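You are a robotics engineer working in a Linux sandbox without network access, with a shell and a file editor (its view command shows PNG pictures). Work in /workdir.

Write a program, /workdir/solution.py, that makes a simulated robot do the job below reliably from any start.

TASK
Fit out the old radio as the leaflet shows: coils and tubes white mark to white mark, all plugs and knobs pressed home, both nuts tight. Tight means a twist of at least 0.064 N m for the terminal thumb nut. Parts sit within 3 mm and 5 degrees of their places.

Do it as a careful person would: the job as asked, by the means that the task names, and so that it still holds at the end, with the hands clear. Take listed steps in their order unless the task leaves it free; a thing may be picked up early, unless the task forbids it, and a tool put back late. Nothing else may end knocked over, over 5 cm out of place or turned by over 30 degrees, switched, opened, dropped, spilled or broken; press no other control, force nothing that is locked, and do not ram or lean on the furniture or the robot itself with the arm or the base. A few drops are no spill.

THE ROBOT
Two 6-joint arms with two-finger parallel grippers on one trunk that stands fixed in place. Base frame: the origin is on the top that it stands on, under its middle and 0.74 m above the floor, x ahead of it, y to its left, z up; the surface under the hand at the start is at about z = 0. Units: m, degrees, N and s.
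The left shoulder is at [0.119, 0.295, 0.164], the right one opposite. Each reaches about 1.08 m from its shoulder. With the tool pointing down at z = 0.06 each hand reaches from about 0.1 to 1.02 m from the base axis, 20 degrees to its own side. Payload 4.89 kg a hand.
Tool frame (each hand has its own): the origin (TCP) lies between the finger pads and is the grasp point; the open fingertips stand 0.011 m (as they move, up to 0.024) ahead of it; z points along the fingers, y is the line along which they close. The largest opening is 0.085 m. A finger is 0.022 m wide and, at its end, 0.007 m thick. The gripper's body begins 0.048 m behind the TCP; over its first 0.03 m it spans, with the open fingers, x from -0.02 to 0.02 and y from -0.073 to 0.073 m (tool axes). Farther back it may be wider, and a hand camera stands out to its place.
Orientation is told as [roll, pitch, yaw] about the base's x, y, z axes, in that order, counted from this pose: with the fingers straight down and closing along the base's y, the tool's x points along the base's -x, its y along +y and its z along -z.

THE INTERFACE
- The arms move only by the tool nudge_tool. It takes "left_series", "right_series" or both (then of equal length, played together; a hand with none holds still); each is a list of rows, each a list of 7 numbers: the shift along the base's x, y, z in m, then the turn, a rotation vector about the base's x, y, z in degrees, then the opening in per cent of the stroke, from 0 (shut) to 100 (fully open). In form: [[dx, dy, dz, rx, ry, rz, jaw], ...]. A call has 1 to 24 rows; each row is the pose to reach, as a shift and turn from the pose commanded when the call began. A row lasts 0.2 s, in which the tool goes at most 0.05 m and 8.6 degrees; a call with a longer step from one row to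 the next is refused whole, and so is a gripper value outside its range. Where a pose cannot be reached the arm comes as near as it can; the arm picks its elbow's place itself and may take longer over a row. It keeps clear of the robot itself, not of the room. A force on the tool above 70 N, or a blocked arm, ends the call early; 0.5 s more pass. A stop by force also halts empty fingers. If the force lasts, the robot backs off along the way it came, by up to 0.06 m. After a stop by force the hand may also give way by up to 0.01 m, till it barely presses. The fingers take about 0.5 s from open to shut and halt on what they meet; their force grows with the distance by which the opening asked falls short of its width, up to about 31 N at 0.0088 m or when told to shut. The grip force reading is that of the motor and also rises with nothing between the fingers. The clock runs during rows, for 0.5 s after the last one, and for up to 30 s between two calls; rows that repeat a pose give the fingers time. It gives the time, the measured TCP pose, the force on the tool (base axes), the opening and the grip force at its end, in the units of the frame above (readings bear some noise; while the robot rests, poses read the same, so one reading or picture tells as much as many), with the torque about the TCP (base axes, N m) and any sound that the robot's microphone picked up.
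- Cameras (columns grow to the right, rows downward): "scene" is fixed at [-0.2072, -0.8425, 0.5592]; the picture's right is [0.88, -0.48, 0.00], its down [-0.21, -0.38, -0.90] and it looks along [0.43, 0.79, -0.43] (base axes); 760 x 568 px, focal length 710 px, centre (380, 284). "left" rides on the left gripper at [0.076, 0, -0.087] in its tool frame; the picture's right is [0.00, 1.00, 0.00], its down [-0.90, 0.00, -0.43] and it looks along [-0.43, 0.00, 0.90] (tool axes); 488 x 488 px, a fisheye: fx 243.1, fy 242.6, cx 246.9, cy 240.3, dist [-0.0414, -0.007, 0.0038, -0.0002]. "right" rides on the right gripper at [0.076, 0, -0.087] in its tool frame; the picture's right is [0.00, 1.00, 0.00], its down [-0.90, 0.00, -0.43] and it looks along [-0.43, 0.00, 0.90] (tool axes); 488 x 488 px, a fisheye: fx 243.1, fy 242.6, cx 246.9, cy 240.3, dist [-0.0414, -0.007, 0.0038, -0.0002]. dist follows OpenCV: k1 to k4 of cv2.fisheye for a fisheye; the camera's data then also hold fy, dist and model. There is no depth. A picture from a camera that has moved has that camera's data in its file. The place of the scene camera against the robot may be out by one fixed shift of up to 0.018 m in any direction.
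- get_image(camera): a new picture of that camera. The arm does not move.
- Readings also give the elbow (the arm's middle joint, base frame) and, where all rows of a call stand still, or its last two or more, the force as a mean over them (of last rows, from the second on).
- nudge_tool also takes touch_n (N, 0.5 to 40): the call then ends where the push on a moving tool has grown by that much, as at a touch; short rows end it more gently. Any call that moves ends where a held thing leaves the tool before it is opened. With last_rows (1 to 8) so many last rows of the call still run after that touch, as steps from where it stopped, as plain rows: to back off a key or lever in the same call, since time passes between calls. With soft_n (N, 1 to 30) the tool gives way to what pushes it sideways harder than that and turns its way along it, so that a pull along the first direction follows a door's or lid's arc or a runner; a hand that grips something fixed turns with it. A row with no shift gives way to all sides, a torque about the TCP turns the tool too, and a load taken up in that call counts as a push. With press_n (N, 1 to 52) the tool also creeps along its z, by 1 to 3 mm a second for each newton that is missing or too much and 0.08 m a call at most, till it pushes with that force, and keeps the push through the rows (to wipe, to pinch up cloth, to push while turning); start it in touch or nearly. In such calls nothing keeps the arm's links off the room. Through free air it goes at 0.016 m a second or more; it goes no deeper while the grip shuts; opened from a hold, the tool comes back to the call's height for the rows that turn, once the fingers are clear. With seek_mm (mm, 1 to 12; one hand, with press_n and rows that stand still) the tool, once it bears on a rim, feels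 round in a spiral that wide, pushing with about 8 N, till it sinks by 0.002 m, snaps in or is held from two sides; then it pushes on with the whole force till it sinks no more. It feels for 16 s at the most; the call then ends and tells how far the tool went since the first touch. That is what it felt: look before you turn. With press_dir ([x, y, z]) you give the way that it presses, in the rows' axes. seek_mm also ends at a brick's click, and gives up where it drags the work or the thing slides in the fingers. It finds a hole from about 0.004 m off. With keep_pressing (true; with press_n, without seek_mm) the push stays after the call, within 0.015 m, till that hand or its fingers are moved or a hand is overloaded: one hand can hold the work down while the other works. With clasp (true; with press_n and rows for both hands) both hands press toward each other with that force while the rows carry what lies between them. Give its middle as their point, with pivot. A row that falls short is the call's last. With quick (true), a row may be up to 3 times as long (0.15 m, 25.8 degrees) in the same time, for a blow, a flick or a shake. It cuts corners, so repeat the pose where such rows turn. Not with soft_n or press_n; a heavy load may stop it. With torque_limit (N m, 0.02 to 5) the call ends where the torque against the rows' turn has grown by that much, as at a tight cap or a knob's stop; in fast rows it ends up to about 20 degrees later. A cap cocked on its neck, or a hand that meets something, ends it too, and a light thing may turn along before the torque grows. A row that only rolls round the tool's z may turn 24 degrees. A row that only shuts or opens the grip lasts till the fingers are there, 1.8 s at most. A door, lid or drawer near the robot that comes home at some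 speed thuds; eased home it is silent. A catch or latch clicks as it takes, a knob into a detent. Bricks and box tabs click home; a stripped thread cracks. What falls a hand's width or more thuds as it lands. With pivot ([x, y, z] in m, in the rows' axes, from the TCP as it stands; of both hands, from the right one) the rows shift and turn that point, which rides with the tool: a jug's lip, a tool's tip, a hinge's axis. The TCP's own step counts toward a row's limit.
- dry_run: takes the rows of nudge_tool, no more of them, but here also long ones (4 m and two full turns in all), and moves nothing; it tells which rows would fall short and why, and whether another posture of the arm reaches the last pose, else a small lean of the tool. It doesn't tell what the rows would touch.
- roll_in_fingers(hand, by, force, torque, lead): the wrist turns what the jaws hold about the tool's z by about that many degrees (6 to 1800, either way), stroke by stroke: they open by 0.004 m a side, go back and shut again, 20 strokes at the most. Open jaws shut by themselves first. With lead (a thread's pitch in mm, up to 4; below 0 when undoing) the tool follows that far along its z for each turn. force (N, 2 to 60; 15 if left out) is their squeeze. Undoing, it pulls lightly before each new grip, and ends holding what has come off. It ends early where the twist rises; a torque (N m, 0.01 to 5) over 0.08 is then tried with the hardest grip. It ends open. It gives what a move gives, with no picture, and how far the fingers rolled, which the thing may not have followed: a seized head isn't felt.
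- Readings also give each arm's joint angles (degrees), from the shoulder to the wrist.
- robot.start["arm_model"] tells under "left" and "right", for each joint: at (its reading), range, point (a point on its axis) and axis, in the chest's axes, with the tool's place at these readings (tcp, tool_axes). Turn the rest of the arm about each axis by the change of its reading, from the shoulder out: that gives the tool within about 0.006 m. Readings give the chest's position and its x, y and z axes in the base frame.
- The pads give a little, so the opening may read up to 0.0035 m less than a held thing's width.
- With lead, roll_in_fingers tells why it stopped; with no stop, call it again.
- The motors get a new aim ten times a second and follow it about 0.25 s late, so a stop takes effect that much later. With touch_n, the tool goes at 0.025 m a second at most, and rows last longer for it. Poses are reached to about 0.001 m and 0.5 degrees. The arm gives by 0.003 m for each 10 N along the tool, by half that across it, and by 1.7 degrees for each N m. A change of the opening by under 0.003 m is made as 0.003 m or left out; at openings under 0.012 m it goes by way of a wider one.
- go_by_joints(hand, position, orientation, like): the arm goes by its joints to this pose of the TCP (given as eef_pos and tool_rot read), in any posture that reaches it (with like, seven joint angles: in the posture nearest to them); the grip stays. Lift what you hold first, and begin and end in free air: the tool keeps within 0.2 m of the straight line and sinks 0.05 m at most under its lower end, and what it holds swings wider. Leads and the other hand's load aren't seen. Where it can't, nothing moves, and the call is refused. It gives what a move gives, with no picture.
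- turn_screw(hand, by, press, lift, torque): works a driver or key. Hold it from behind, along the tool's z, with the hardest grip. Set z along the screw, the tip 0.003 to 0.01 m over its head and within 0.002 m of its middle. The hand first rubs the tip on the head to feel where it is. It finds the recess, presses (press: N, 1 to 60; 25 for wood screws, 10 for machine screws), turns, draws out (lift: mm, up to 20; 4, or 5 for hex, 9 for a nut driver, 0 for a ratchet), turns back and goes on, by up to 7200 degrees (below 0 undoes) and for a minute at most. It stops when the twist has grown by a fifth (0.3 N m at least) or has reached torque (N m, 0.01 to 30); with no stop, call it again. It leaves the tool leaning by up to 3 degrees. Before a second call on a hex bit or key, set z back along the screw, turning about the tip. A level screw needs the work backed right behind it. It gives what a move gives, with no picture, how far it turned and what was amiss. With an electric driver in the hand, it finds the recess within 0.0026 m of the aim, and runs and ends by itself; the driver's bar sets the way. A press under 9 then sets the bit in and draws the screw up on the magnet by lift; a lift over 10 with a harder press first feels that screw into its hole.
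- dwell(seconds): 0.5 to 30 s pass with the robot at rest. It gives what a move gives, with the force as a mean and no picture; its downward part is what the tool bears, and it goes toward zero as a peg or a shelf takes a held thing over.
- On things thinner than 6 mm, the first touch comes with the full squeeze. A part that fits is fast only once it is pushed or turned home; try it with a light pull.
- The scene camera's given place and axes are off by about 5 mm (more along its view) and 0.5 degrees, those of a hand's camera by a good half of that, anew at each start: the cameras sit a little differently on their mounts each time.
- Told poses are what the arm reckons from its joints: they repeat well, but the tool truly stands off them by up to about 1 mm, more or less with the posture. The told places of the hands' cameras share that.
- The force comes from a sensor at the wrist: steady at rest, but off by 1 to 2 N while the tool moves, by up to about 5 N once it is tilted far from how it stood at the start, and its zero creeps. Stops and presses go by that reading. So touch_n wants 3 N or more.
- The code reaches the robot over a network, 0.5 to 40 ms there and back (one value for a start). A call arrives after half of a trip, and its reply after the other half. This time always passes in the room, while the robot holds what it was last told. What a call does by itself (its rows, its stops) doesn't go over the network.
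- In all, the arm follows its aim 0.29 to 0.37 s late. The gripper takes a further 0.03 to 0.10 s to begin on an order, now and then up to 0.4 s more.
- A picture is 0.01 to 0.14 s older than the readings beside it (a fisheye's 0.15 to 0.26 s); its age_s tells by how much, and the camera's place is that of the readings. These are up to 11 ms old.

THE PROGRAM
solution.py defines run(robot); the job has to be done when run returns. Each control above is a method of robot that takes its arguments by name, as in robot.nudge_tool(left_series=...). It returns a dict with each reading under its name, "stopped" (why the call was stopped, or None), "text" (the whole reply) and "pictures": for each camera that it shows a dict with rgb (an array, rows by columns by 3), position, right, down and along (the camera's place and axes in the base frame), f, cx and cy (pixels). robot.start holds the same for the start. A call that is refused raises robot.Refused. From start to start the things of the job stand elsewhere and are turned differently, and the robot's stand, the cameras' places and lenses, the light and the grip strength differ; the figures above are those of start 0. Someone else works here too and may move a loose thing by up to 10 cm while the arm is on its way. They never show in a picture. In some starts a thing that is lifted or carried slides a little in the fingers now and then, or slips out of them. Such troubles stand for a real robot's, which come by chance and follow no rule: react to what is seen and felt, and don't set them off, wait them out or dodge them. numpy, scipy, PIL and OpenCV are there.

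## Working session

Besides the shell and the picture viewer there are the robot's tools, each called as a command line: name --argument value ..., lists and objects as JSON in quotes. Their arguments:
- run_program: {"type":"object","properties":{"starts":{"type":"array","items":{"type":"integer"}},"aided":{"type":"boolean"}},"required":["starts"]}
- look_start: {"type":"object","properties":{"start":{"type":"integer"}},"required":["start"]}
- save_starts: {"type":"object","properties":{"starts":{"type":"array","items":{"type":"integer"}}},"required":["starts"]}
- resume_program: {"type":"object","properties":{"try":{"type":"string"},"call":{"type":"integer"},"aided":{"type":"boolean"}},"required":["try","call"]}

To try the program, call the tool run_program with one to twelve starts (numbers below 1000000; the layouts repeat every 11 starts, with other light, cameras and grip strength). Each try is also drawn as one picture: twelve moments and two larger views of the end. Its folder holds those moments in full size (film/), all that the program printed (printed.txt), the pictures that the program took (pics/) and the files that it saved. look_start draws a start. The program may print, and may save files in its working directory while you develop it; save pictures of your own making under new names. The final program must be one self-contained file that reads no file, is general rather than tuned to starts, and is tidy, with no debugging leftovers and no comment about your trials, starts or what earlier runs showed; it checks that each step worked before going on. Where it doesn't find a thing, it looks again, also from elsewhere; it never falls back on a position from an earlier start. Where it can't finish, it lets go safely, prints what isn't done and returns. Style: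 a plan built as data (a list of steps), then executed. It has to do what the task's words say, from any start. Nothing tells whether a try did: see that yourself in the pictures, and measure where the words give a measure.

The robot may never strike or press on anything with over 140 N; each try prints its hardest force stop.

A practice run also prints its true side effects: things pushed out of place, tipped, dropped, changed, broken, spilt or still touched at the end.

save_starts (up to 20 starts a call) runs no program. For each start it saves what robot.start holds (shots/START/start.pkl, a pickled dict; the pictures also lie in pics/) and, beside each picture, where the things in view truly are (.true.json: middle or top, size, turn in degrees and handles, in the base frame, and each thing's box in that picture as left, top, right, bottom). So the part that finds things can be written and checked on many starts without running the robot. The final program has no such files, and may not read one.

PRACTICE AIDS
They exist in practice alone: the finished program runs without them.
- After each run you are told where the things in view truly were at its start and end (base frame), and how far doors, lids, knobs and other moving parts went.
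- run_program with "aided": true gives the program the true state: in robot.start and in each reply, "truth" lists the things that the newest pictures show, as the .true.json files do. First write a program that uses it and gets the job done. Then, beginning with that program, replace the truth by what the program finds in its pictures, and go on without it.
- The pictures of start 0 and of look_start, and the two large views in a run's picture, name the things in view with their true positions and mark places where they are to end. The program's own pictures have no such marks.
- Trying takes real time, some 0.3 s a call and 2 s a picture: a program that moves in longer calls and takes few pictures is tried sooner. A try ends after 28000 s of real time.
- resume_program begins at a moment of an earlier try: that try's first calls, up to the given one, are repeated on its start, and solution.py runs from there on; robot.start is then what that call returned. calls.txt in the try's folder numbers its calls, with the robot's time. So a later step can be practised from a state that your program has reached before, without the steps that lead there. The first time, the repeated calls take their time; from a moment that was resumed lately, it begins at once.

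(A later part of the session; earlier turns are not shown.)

run_program --starts '[109,110,111,112,113,114,115,116,117,118,119,120]' --aided false

```text
start 109: the program ran to its end; ended at 1132 s after 623 calls; force stops 0; side effects: none; picture: runs/032_start109/film.png
truly, at the start (base frame, m): breadboard radio middle [0.311, -0.028, 0.033], turned -91.0 degrees; red radio coil middle [0.518, 0.189, 0.017], turned -22.0 degrees; detector tube middle [0.457, 0.107, 0.017], turned 85.0 degrees; amplifier tube middle [0.433, 0.417, 0.017], turned 124.0 degrees; amplifier tube middle [0.386, 0.426, 0.017], turned -46.0 degrees; amplifier tube middle [0.086, 0.265, 0.017], turned -54.0 degrees; tuning dial middle [0.4, -0.438, 0.013], turned 61.0 degrees; tuning dial middle [0.21, -0.407, 0.013], turned -129.0 degrees; filament knob middle [0.461, -0.197, 0.013], turned -63.0 degrees; terminal thumb nut middle [0.347, -0.352, 0.006], turned -173.0 degrees; terminal thumb nut middle [0.323, -0.284, 0.006], turned 19.0 degrees; leaflet middle [0.622, -0.04, 0.133], turned -90.0 degrees; tube holder middle [0.333, 0.255, 0.01], turned -90.0 degrees
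truly, at the end (base frame, m): breadboard radio middle [0.31, -0.028, 0.033], turned -91.0 degrees; green radio coil middle [0.364, 0.111, 0.068], turned -91.0 degrees; red radio coil middle [0.363, -0.001, 0.068], turned -91.0 degrees; detector tube middle [0.362, -0.057, 0.081], turned -91.0 degrees; amplifier tube middle [0.36, -0.169, 0.081], turned -91.0 degrees; amplifier tube middle [0.361, -0.113, 0.081], turned -91.0 degrees; amplifier tube middle [0.364, 0.055, 0.081], turned -91.0 degrees; tuning dial middle [0.27, 0.101, 0.066], turned 59.0 degrees; tuning dial middle [0.269, 0.015, 0.066], turned -133.0 degrees; filament knob middle [0.264, -0.067, 0.054], turned -64.0 degrees; terminal thumb nut middle [0.26, -0.177, 0.043], turned 160.0 degrees; terminal thumb nut middle [0.261, -0.127, 0.043], turned 18.0 degrees; leaflet middle [0.622, -0.04, 0.133], turned -90.0 degrees; tube holder middle [0.333, 0.255, 0.01], turned -90.0 degrees
The radio is fitted out.

start 110: the program ran to its end; ended at 998 s after 575 calls; force stops 0; side effects: none; picture: runs/032_start110/film.png
truly, at the start (base frame, m): breadboard radio middle [0.221, -0.039, 0.033], turned 79.0 degrees; green radio coil middle [0.504, 0.275, 0.017], turned 39.0 degrees; red radio coil middle [0.44, -0.008, 0.017], turned -123.0 degrees; detector tube middle [0.116, 0.274, 0.017], turned 111.0 degrees; amplifier tube middle [0.468, 0.184, 0.017], turned -69.0 degrees; amplifier tube middle [0.433, 0.099, 0.017], turned 117.0 degrees; amplifier tube middle [0.241, 0.393, 0.017], turned 129.0 degrees; tuning dial middle [0.306, -0.38, 0.013], turned 61.0 degrees; tuning dial middle [0.424, -0.431, 0.013], turned -55.0 degrees; filament knob middle [0.437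, -0.177, 0.013], turned 166.0 degrees; terminal thumb nut middle [0.375, -0.221, 0.006], turned 6.0 degrees; terminal thumb nut middle [0.407, -0.282, 0.006], turned 79.0 degrees; leaflet middle [0.622, -0.04, 0.133], turned -90.0 degrees; tube holder middle [0.333, 0.255, 0.01], turned -90.0 degrees
truly, at the end (base frame, m): breadboard radio middle [0.221, -0.039, 0.033], turned 79.0 degrees; green radio coil middle [0.143, -0.167, 0.068], turned 79.0 degrees; red radio coil middle [0.165, -0.056, 0.068], turned 79.0 degrees; detector tube middle [0.175, -0.001, 0.081], turned 79.0 degrees; amplifier tube middle [0.186, 0.054, 0.081], turned 79.0 degrees; amplifier tube middle [0.154, -0.111, 0.081], turned 79.0 degrees; amplifier tube middle [0.197, 0.108, 0.081], turned 79.0 degrees; tuning dial middle [0.238, -0.172, 0.066], turned 65.0 degrees; tuning dial middle [0.254, -0.088, 0.066], turned -54.0 degrees; filament knob middle [0.274, -0.008, 0.054], turned 171.0 degrees; terminal thumb nut middle [0.287, 0.05, 0.043], turned -35.0 degrees; terminal thumb nut middle [0.297, 0.099, 0.043], turned 177.0 degrees; leaflet middle [0.622, -0.04, 0.133], turned -90.0 degrees; tube holder middle [0.333, 0.255, 0.01], turned -90.0 degrees
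The radio is fitted out.

start 111: the program ran to its end; ended at 1166 s after 673 calls; force stops 0; side effects: none; picture: runs/032_start111/film.png
truly, at the start (base frame, m): breadboard radio middle [0.312, -0.053, 0.033], turned -12.0 degrees; green radio coil middle [0.48, 0.266, 0.017], turned -160.0 degrees; red radio coil middle [0.206, 0.153, 0.017], turned 2.0 degrees; detector tube middle [0.271, 0.119, 0.017], turned -141.0 degrees; amplifier tube middle [0.103, 0.152, 0.017], turned 108.0 degrees; amplifier tube middle [0.234, 0.38, 0.017], turned -99.0 degrees; amplifier tube middle [0.463, 0.158, 0.017], turned 16.0 degrees; tuning dial middle [0.363, -0.371, 0.013], turned 99.0 degrees; tuning dial middle [0.219, -0.39, 0.013], turned -104.0 degrees; filament knob middle [0.314, -0.238, 0.013], turned 50.0 degrees; terminal thumb nut middle [0.164, -0.263, 0.006], turned 89.0 degrees; terminal thumb nut middle [0.2, -0.204, 0.006], turned -170.0 degrees; leaflet middle [0.628, -0.081, 0.133], turned -91.0 degrees; tube holder middle [0.333, 0.255, 0.01], turned -90.0 degrees
truly, at the end (base frame, m): breadboard radio middle [0.312, -0.053, 0.033], turned -12.0 degrees; green radio coil middle [0.187, 0.027, 0.068], turned -12.0 degrees; red radio coil middle [0.296, 0.004, 0.068], turned -12.0 degrees; detector tube middle [0.351, -0.008, 0.081], turned -12.0 degrees; amplifier tube middle [0.405, -0.019, 0.081], turned -12.0 degrees; amplifier tube middle [0.46, -0.032, 0.081], turned -12.0 degrees; amplifier tube middle [0.242, 0.016, 0.081], turned -12.0 degrees; tuning dial middle [0.178, -0.067, 0.066], turned 99.0 degrees; tuning dial middle [0.262, -0.085, 0.066], turned -109.0 degrees; filament knob middle [0.342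, -0.107, 0.054], turned 55.0 degrees; terminal thumb nut middle [0.449, -0.132, 0.043], turned 62.0 degrees; terminal thumb nut middle [0.4, -0.121, 0.043], turned -168.0 degrees; leaflet middle [0.628, -0.081, 0.133], turned -91.0 degrees; tube holder middle [0.333, 0.255, 0.01], turned -90.0 degrees
tuning dial on shaft 2: the right hand fell short of its aim
tuning dial on shaft 2: it is no longer where it was seen
The radio is fitted out.

start 112: the program ran to its end; ended at 1169 s after 703 calls; force stops 0; side effects: none; picture: runs/032_start112/film.png
truly, at the start (base frame, m): breadboard radio middle [0.216, -0.018, 0.033], turned 89.0 degrees; green radio coil middle [0.43, 0.388, 0.017], turned -41.0 degrees; red radio coil middle [0.41, 0.235, 0.017], turned 58.0 degrees; detector tube middle [0.209, 0.453, 0.017], turned 176.0 degrees; amplifier tube middle [0.079, 0.272, 0.017], turned 101.0 degrees; amplifier tube middle [0.382, 0.115, 0.017], turned -17.0 degrees; amplifier tube middle [0.312, 0.42, 0.017], turned -57.0 degrees; tuning dial middle [0.052, -0.223, 0.013], turned 142.0 degrees; tuning dial middle [0.481, -0.28, 0.013], turned 139.0 degrees; filament knob middle [0.361, -0.079, 0.013], turned -78.0 degrees; terminal thumb nut middle [0.426, -0.122, 0.006], turned 148.0 degrees; terminal thumb nut middle [0.14, -0.275, 0.006], turned 175.0 degrees; leaflet middle [0.583, 0.008, 0.133], turned -89.0 degrees; tube holder middle [0.283, 0.305, 0.01], turned -90.0 degrees
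truly, at the end (base frame, m): breadboard radio middle [0.216, -0.017, 0.033], turned 89.0 degrees; green radio coil middle [0.162, -0.157, 0.068], turned 89.0 degrees; red radio coil middle [0.163, -0.045, 0.068], turned 89.0 degrees; detector tube middle [0.164, 0.012, 0.081], turned 89.0 degrees; amplifier tube middle [0.166, 0.124, 0.081], turned 89.0 degrees; amplifier tube middle [0.163, -0.101, 0.081], turned 89.0 degrees; amplifier tube middle [0.165, 0.067, 0.081], turned 89.0 degrees; tuning dial middle [0.257, -0.06, 0.066], turned 137.0 degrees; tuning dial middle [0.256, -0.146, 0.066], turned 137.0 degrees; filament knob middle [0.263, 0.022, 0.054], turned -78.0 degrees; terminal thumb nut middle [0.265, 0.082, 0.043], turned 121.0 degrees; terminal thumb nut middle [0.266, 0.132, 0.043], turned -80.0 degrees; leaflet middle [0.583, 0.008, 0.133], turned -89.0 degrees; tube holder middle [0.283, 0.305, 0.01], turned -90.0 degrees
detector tube in socket 4: it does not go on its seat
tuning dial on shaft 2: the left arm finds no free way to [ 0.052 -0.222  0.098]
tuning dial on shaft 2: the left hand has lost its hold
The tuning dial has slipped out of the left hand.
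The radio is fitted out.

start 113: the program ran to its end; ended at 1184 s after 658 calls; force stops 0; side effects: none; picture: runs/032_start113/film.png
truly, at the start (base frame, m): breadboard radio middle [0.4, -0.011, 0.033], turned 84.0 degrees; green radio coil middle [0.243, 0.133, 0.017], turned -141.0 degrees; red radio coil middle [0.166, 0.138, 0.017], turned 85.0 degrees; detector tube middle [0.492, 0.244, 0.017], turned 149.0 degrees; amplifier tube middle [0.303, 0.38, 0.017], turned -102.0 degrees; amplifier tube middle [0.473, 0.382, 0.017], turned 94.0 degrees; amplifier tube middle [0.172, 0.273, 0.017], turned 20.0 degrees; tuning dial middle [0.184, -0.025, 0.013], turned -80.0 degrees; tuning dial middle [0.232, -0.352, 0.013], turned 158.0 degrees; filament knob middle [0.505, -0.375, 0.013], turned 30.0 degrees; terminal thumb nut middle [0.36, -0.298, 0.006], turned -128.0 degrees; leaflet middle [0.631, -0.053, 0.133], turned -90.0 degrees; tube holder middle [0.333, 0.255, 0.01], turned -90.0 degrees
truly, at the end (base frame, m): breadboard radio middle [0.4, -0.011, 0.033], turned 84.0 degrees; green radio coil middle [0.334, -0.145, 0.068], turned 84.0 degrees; red radio coil middle [0.345, -0.034, 0.068], turned 84.0 degrees; detector tube middle [0.351, 0.022, 0.081], turned 84.0 degrees; amplifier tube middle [0.356, 0.078, 0.081], turned 84.0 degrees; amplifier tube middle [0.34, -0.09, 0.081], turned 84.0 degrees; amplifier tube middle [0.362, 0.133, 0.081], turned 84.0 degrees; tuning dial middle [0.429, -0.142, 0.066], turned -83.0 degrees; tuning dial middle [0.437, -0.057, 0.066], turned 151.0 degrees; filament knob middle [0.449, 0.024, 0.054], turned 25.0 degrees; terminal thumb nut middle [0.457, 0.084,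 0.043], turned -148.0 degrees; terminal thumb nut middle [0.462, 0.134, 0.043], turned 30.0 degrees; leaflet middle [0.631, -0.053, 0.133], turned -90.0 degrees
thumb nut on terminal 2: the fingers did not get it
The radio is fitted out.

start 114: the program ran to its end; ended at 1150 s after 664 calls; force stops 0; side effects: none; picture: runs/032_start114/film.png
truly, at the start (base frame, m): breadboard radio middle [0.404, 0.049, 0.033], turned 92.0 degrees; green radio coil middle [0.079, 0.216, 0.017], turned 29.0 degrees; red radio coil middle [0.294, 0.484, 0.017], turned -49.0 degrees; detector tube middle [0.468, 0.476, 0.017], turned 159.0 degrees; amplifier tube middle [0.234, 0.107, 0.017], turned 36.0 degrees; amplifier tube middle [0.332, 0.267, 0.017], turned 62.0 degrees; amplifier tube middle [0.273, 0.185, 0.017], turned -24.0 degrees; tuning dial middle [0.221, -0.108, 0.013], turned 108.0 degrees; tuning dial middle [0.191, -0.317, 0.013], turned -95.0 degrees; filament knob middle [0.255, -0.002, 0.013], turned 5.0 degrees; terminal thumb nut middle [0.442, -0.393, 0.006], turned 132.0 degrees; terminal thumb nut middle [0.465, -0.32, 0.006], turned -17.0 degrees; leaflet middle [0.615, 0.038, 0.133], turned -90.0 degrees; tube holder middle [0.333, 0.355, 0.01], turned -90.0 degrees
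truly, at the end (base frame, m): breadboard radio middle [0.404, 0.049, 0.033], turned 92.0 degrees; green radio coil middle [0.358, -0.093, 0.068], turned 92.0 degrees; red radio coil middle [0.353, 0.019, 0.068], turned 92.0 degrees; detector tube middle [0.351, 0.075, 0.081], turned 92.0 degrees; amplifier tube middle [0.355, -0.037, 0.081], turned 92.0 degrees; amplifier tube middle [0.346, 0.186, 0.081], turned 92.0 degrees; amplifier tube middle [0.349, 0.131, 0.081], turned 92.0 degrees; tuning dial middle [0.451, -0.077, 0.066], turned 121.0 degrees; tuning dial middle [0.448, 0.009, 0.066], turned -93.0 degrees; filament knob middle [0.448, 0.091, 0.054], turned 9.0 degrees; terminal thumb nut middle [0.446, 0.201, 0.043], turned 144.0 degrees; terminal thumb nut middle [0.448, 0.151, 0.043], turned -4.0 degrees; leaflet middle [0.615, 0.038, 0.133], turned -90.0 degrees
amplifier tube in socket 6: it is no longer where it was seen
tuning dial on shaft 1: the right hand has lost its hold
The tuning dial has slipped out of the right hand.
The radio is fitted out.

start 115: the program ran to its end; ended at 1195 s after 686 calls; force stops 0; side effects: none; picture: runs/032_start115/film.png
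truly, at the start (base frame, m): breadboard radio middle [0.263, -0.09, 0.033], turned -90.0 degrees; green radio coil middle [0.379, 0.36, 0.017], turned -161.0 degrees; red radio coil middle [0.142, 0.162, 0.017], turned 176.0 degrees; detector tube middle [0.11, -0.011, 0.017], turned 168.0 degrees; amplifier tube middle [0.486, 0.171, 0.017], turned 96.0 degrees; amplifier tube middle [0.313, 0.121, 0.017], turned 107.0 degrees; amplifier tube middle [0.223, 0.378, 0.017], turned 2.0 degrees; tuning dial middle [0.238, -0.529, 0.013], turned 101.0 degrees; tuning dial middle [0.338, -0.341, 0.013], turned 58.0 degrees; filament knob middle [0.396, -0.076, 0.013], turned -166.0 degrees; terminal thumb nut middle [0.36, -0.445, 0.006], turned -81.0 degrees; terminal thumb nut middle [0.124, -0.192, 0.006], turned 20.0 degrees; leaflet middle [0.551, -0.136, 0.133], turned -88.0 degrees
truly, at the end (base frame, m): breadboard radio middle [0.263, -0.09, 0.033], turned -90.0 degrees; green radio coil middle [0.315, 0.05, 0.068], turned -90.0 degrees; red radio coil middle [0.315, -0.062, 0.068], turned -90.0 degrees; detector tube middle [0.314, -0.118, 0.081], turned -90.0 degrees; amplifier tube middle [0.315, -0.006, 0.081], turned -90.0 degrees; amplifier tube middle [0.314, -0.23, 0.081], turned -90.0 degrees; amplifier tube middle [0.315, -0.174, 0.081], turned -90.0 degrees; tuning dial middle [0.221, -0.048, 0.066], turned 75.0 degrees; tuning dial middle [0.221, 0.038, 0.066], turned 54.0 degrees; filament knob middle [0.217, -0.13, 0.054], turned -166.0 degrees; terminal thumb nut middle [0.214, -0.19, 0.043], turned -112.0 degrees; terminal thumb nut middle [0.214, -0.24, 0.043], turned 18.0 degrees; leaflet middle [0.551, -0.136, 0.133], turned -88.0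 degrees; tube holder middle [0.283, 0.205, 0.01], turned -90.0 degrees
amplifier tube in socket 6: the fingers did not get it
tuning dial on shaft 1: it is no longer where it was seen
The radio is fitted out.

start 116: the program ran to its end; ended at 1032 s after 590 calls; force stops 0; side effects: none; picture: runs/032_start116/film.png
truly, at the start (base frame, m): breadboard radio middle [0.288, 0.026, 0.033], turned -88.0 degrees; green radio coil middle [0.136, 0.286, 0.017], turned 155.0 degrees; red radio coil middle [0.429, 0.171, 0.017], turned 152.0 degrees; detector tube middle [0.428, 0.067, 0.017], turned 169.0 degrees; amplifier tube middle [0.344, 0.477, 0.017], turned 119.0 degrees; amplifier tube middle [0.485, 0.403, 0.017], turned -39.0 degrees; amplifier tube middle [0.444, 0.284, 0.017], turned -41.0 degrees; tuning dial middle [0.234, -0.389, 0.013], turned -70.0 degrees; tuning dial middle [0.407, -0.354, 0.013], turned 8.0 degrees; filament knob middle [0.474, -0.23, 0.013], turned 29.0 degrees; terminal thumb nut middle [0.486, -0.06, 0.006], turned 106.0 degrees; terminal thumb nut middle [0.395, -0.201, 0.006], turned 85.0 degrees; tube holder middle [0.333, 0.355, 0.01], turned -90.0 degrees; leaflet middle [0.62, 0.066, 0.133], turned -89.0 degrees
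truly, at the end (base frame, m): breadboard radio middle [0.288, 0.026, 0.033], turned -88.0 degrees; green radio coil middle [0.335, 0.168, 0.068], turned -88.0 degrees; red radio coil middle [0.339, 0.056, 0.068], turned -88.0 degrees; detector tube middle [0.341, 0.0, 0.081], turned -88.0 degrees; amplifier tube middle [0.345, -0.112, 0.081], turned -88.0 degrees; amplifier tube middle [0.343, -0.055, 0.081], turned -88.0 degrees; amplifier tube middle [0.337, 0.112, 0.081], turned -88.0 degrees; tuning dial middle [0.244, 0.067, 0.066], turned -73.0 degrees; tuning dial middle [0.241, 0.153, 0.066], turned 10.0 degrees; filament knob middle [0.243, -0.015, 0.054], turned 31.0 degrees; terminal thumb nut middle [0.245, -0.125, 0.043], turned 79.0 degrees; terminal thumb nut middle [0.243, -0.075, 0.043], turned -153.0 degrees; leaflet middle [0.62, 0.066, 0.133], turned -89.0 degrees; tube holder middle [0.333, 0.355, 0.01], turned -90.0 degrees
The radio is fitted out.

start 117: the program ran to its end; ended at 1182 s after 683 calls; force stops 0; side effects: none; picture: runs/032_start117/film.png
truly, at the start (base frame, m): breadboard radio middle [0.215, -0.075, 0.033], turned -100.0 degrees; green radio coil middle [0.536, 0.332, 0.017], turned 79.0 degrees; red radio coil middle [0.114, 0.19, 0.017], turned 55.0 degrees; detector tube middle [0.431, -0.005, 0.017], turned 154.0 degrees; amplifier tube middle [0.178, 0.35, 0.017], turned -37.0 degrees; amplifier tube middle [0.406, 0.11, 0.017], turned -123.0 degrees; amplifier tube middle [0.294, 0.366, 0.02], turned 37.0 degrees; tuning dial middle [0.197, -0.325, 0.013], turned 179.0 degrees; tuning dial middle [0.441, -0.242, 0.013], turned -48.0 degrees; filament knob middle [0.436, -0.116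, 0.013], turned -96.0 degrees; terminal thumb nut middle [0.363, -0.338, 0.006], turned 149.0 degrees; terminal thumb nut middle [0.356, -0.463, 0.006], turned 60.0 degrees; leaflet middle [0.622, -0.04, 0.133], turned -90.0 degrees; tube holder middle [0.333, 0.255, 0.01], turned -90.0 degrees
truly, at the end (base frame, m): breadboard radio middle [0.214, -0.075, 0.033], turned -100.0 degrees; green radio coil middle [0.29, 0.054, 0.068], turned -100.0 degrees; red radio coil middle [0.27, -0.056, 0.068], turned -100.0 degrees; detector tube middle [0.261, -0.111, 0.081], turned -100.0 degrees; amplifier tube middle [0.241, -0.222, 0.081], turned -100.0 degrees; amplifier tube middle [0.28, -0.001, 0.081], turned -100.0 degrees; amplifier tube middle [0.251, -0.167, 0.081], turned -100.0 degrees; tuning dial middle [0.18, -0.026, 0.066], turned -176.0 degrees; tuning dial middle [0.195, 0.059, 0.066], turned -42.0 degrees; filament knob middle [0.162, -0.106, 0.054], turned -92.0 degrees; terminal thumb nut middle [0.15, -0.165, 0.043], turned 23.0 degrees; terminal thumb nut middle [0.141, -0.214, 0.043], turned 47.0 degrees; leaflet middle [0.622, -0.04, 0.133], turned -90.0 degrees; tube holder middle [0.333, 0.255, 0.01], turned -90.0 degrees
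thumb nut on terminal 2: the fingers did not get it
The radio is fitted out.

start 118: the program ran to its end; ended at 1058 s after 600 calls; force stops 0; side effects: none; picture: runs/032_start118/film.png
truly, at the start (base frame, m): breadboard radio middle [0.277, -0.077, 0.033], turned -29.0 degrees; green radio coil middle [0.451, 0.187, 0.017], turned -23.0 degrees; red radio coil middle [0.179, 0.271, 0.017], turned 29.0 degrees; detector tube middle [0.319, 0.153, 0.021], turned -131.0 degrees; amplifier tube middle [0.243, 0.361, 0.017], turned -66.0 degrees; amplifier tube middle [0.462, 0.403, 0.017], turned 45.0 degrees; amplifier tube middle [0.195, 0.14, 0.017], turned 141.0 degrees; tuning dial middle [0.358, -0.348, 0.013], turned -90.0 degrees; tuning dial middle [0.172, -0.344, 0.013], turned -126.0 degrees; filament knob middle [0.265, -0.523, 0.013], turned 130.0 degrees; terminal thumb nut middle [0.562, -0.357, 0.006], turned -20.0 degrees; terminal thumb nut middle [0.449, -0.378, 0.006], turned -174.0 degrees; leaflet middle [0.626, 0.067, 0.133], turned -91.0 degrees; tube holder middle [0.333, 0.255, 0.01], turned -90.0 degrees
truly, at the end (base frame, m): breadboard radio middle [0.277, -0.078, 0.033], turned -30.0 degrees; green radio coil middle [0.181, 0.036, 0.068], turned -30.0 degrees; red radio coil middle [0.278, -0.019, 0.068], turned -30.0 degrees; detector tube middle [0.327, -0.047, 0.081], turned -30.0 degrees; amplifier tube middle [0.424, -0.103, 0.081], turned -30.0 degrees; amplifier tube middle [0.229, 0.009, 0.081], turned -30.0 degrees; amplifier tube middle [0.375, -0.075, 0.081], turned -30.0 degrees; tuning dial middle [0.145, -0.051, 0.066], turned -90.0 degrees; tuning dial middle [0.219, -0.094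, 0.066], turned -126.0 degrees; filament knob middle [0.288, -0.138, 0.054], turned 102.0 degrees; terminal thumb nut middle [0.383, -0.194, 0.043], turned -4.0 degrees; terminal thumb nut middle [0.34, -0.17, 0.043], turned -173.0 degrees; leaflet middle [0.626, 0.067, 0.133], turned -91.0 degrees; tube holder middle [0.333, 0.255, 0.01], turned -90.0 degrees
The radio is fitted out.

start 119: the program ran to its end; ended at 1122 s after 596 calls; force stops 0; side effects: none; picture: runs/032_start119/film.png
truly, at the start (base frame, m): breadboard radio middle [0.311, -0.05, 0.033], turned -92.0 degrees; green radio coil middle [0.482, 0.14, 0.017], turned 98.0 degrees; red radio coil middle [0.546, 0.331, 0.017], turned -100.0 degrees; detector tube middle [0.299, 0.407, 0.017], turned -58.0 degrees; amplifier tube middle [0.175, 0.361, 0.017], turned -67.0 degrees; amplifier tube middle [0.083, 0.168, 0.017], turned 95.0 degrees; amplifier tube middle [0.497, 0.243, 0.017], turned 124.0 degrees; tuning dial middle [0.559, -0.321, 0.013], turned -177.0 degrees; tuning dial middle [0.468, -0.162, 0.013], turned -176.0 degrees; terminal thumb nut middle [0.445, -0.047, 0.006], turned 10.0 degrees; terminal thumb nut middle [0.326, -0.326, 0.006], turned -23.0 degrees; leaflet middle [0.632, -0.03, 0.133], turned -90.0 degrees; tube holder middle [0.333, 0.255, 0.01], turned -90.0 degrees
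truly, at the end (base frame, m): breadboard radio middle [0.311, -0.05, 0.033], turned -92.0 degrees; green radio coil middle [0.368, 0.088, 0.068], turned -92.0 degrees; red radio coil middle [0.364, -0.024, 0.068], turned -92.0 degrees; detector tube middle [0.362, -0.08, 0.081], turned -92.0 degrees; amplifier tube middle [0.357, -0.192, 0.081], turned -92.0 degrees; amplifier tube middle [0.359, -0.136, 0.081], turned -92.0 degrees; amplifier tube middle [0.366, 0.032, 0.081], turned -92.0 degrees; tuning dial middle [0.27, -0.006, 0.066], turned -180.0 degrees; tuning dial middle [0.274, 0.08, 0.066], turned -180.0 degrees; filament knob middle [0.263, -0.088, 0.054], turned -126.0 degrees; terminal thumb nut middle [0.259, -0.148, 0.043], turned 7.0 degrees; terminal thumb nut middle [0.257, -0.198, 0.043], turned -14.0 degrees; leaflet middle [0.632, -0.03, 0.133], turned -90.0 degrees; tube holder middle [0.333, 0.255, 0.01], turned -90.0 degrees
The radio is fitted out.

start 120: the program ran to its end; ended at 1130 s after 625 calls; force stops 0; side effects: none; picture: runs/032_start120/film.png
truly, at the start (base frame, m): breadboard radio middle [0.311, -0.028, 0.033], turned -91.0 degrees; green radio coil middle [0.127, 0.127, 0.017], turned 122.0 degrees; red radio coil middle [0.518, 0.189, 0.017], turned -22.0 degrees; detector tube middle [0.457, 0.107, 0.017], turned 85.0 degrees; amplifier tube middle [0.433, 0.417, 0.017], turned 124.0 degrees; amplifier tube middle [0.386, 0.426, 0.017], turned -46.0 degrees; amplifier tube middle [0.086, 0.265, 0.017], turned -54.0 degrees; tuning dial middle [0.4, -0.438, 0.013], turned 61.0 degrees; tuning dial middle [0.21, -0.407, 0.013], turned -129.0 degrees; filament knob middle [0.461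, -0.197, 0.013], turned -63.0 degrees; terminal thumb nut middle [0.347, -0.352, 0.006], turned -173.0 degrees; terminal thumb nut middle [0.323, -0.284, 0.006], turned 19.0 degrees; leaflet middle [0.622, -0.04, 0.133], turned -90.0 degrees; tube holder middle [0.333, 0.255, 0.01], turned -90.0 degrees
truly, at the end (base frame, m): breadboard radio middle [0.311, -0.028, 0.033], turned -91.0 degrees; green radio coil middle [0.364, 0.111, 0.068], turned -91.0 degrees; red radio coil middle [0.363, -0.001, 0.068], turned -91.0 degrees; detector tube middle [0.362, -0.056, 0.081], turned -91.0 degrees; amplifier tube middle [0.361, -0.113, 0.081], turned -91.0 degrees; amplifier tube middle [0.364, 0.056, 0.081], turned -91.0 degrees; amplifier tube middle [0.361, -0.168, 0.081], turned -91.0 degrees; tuning dial middle [0.27, 0.101, 0.066], turned 60.0 degrees; tuning dial middle [0.269, 0.015, 0.066], turned -178.0 degrees; filament knob middle [0.264, -0.067, 0.054], turned -64.0 degrees; terminal thumb nut middle [0.261, -0.177, 0.043], turned 156.0 degrees; terminal thumb nut middle [0.261, -0.127, 0.043], turned 17.0 degrees; leaflet middle [0.622, -0.04, 0.133], turned -90.0 degrees; tube holder middle [0.333, 0.255, 0.01], turned -90.0 degrees
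The radio is fitted out.
```

View /workdir/runs/032_start112/film.png

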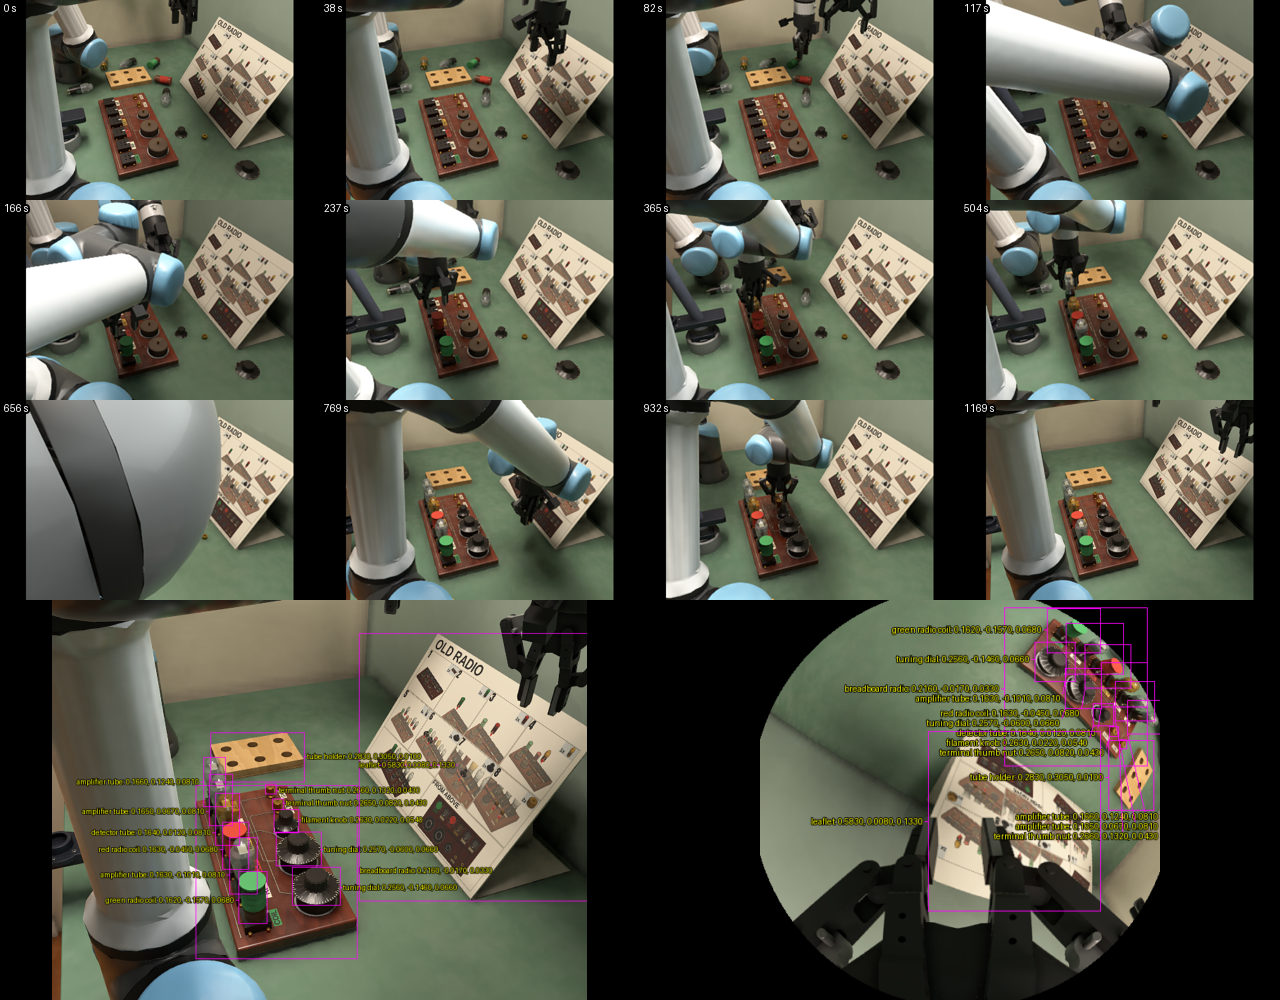

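```bash
cd /workdir; md5sum solution.py; ls runs/032_start112
```

```text
3f574dab533c9fb5068a50cbd86843d9  solution.py
calls.txt
film
film.png
pics
printed.txt
solution.py
```

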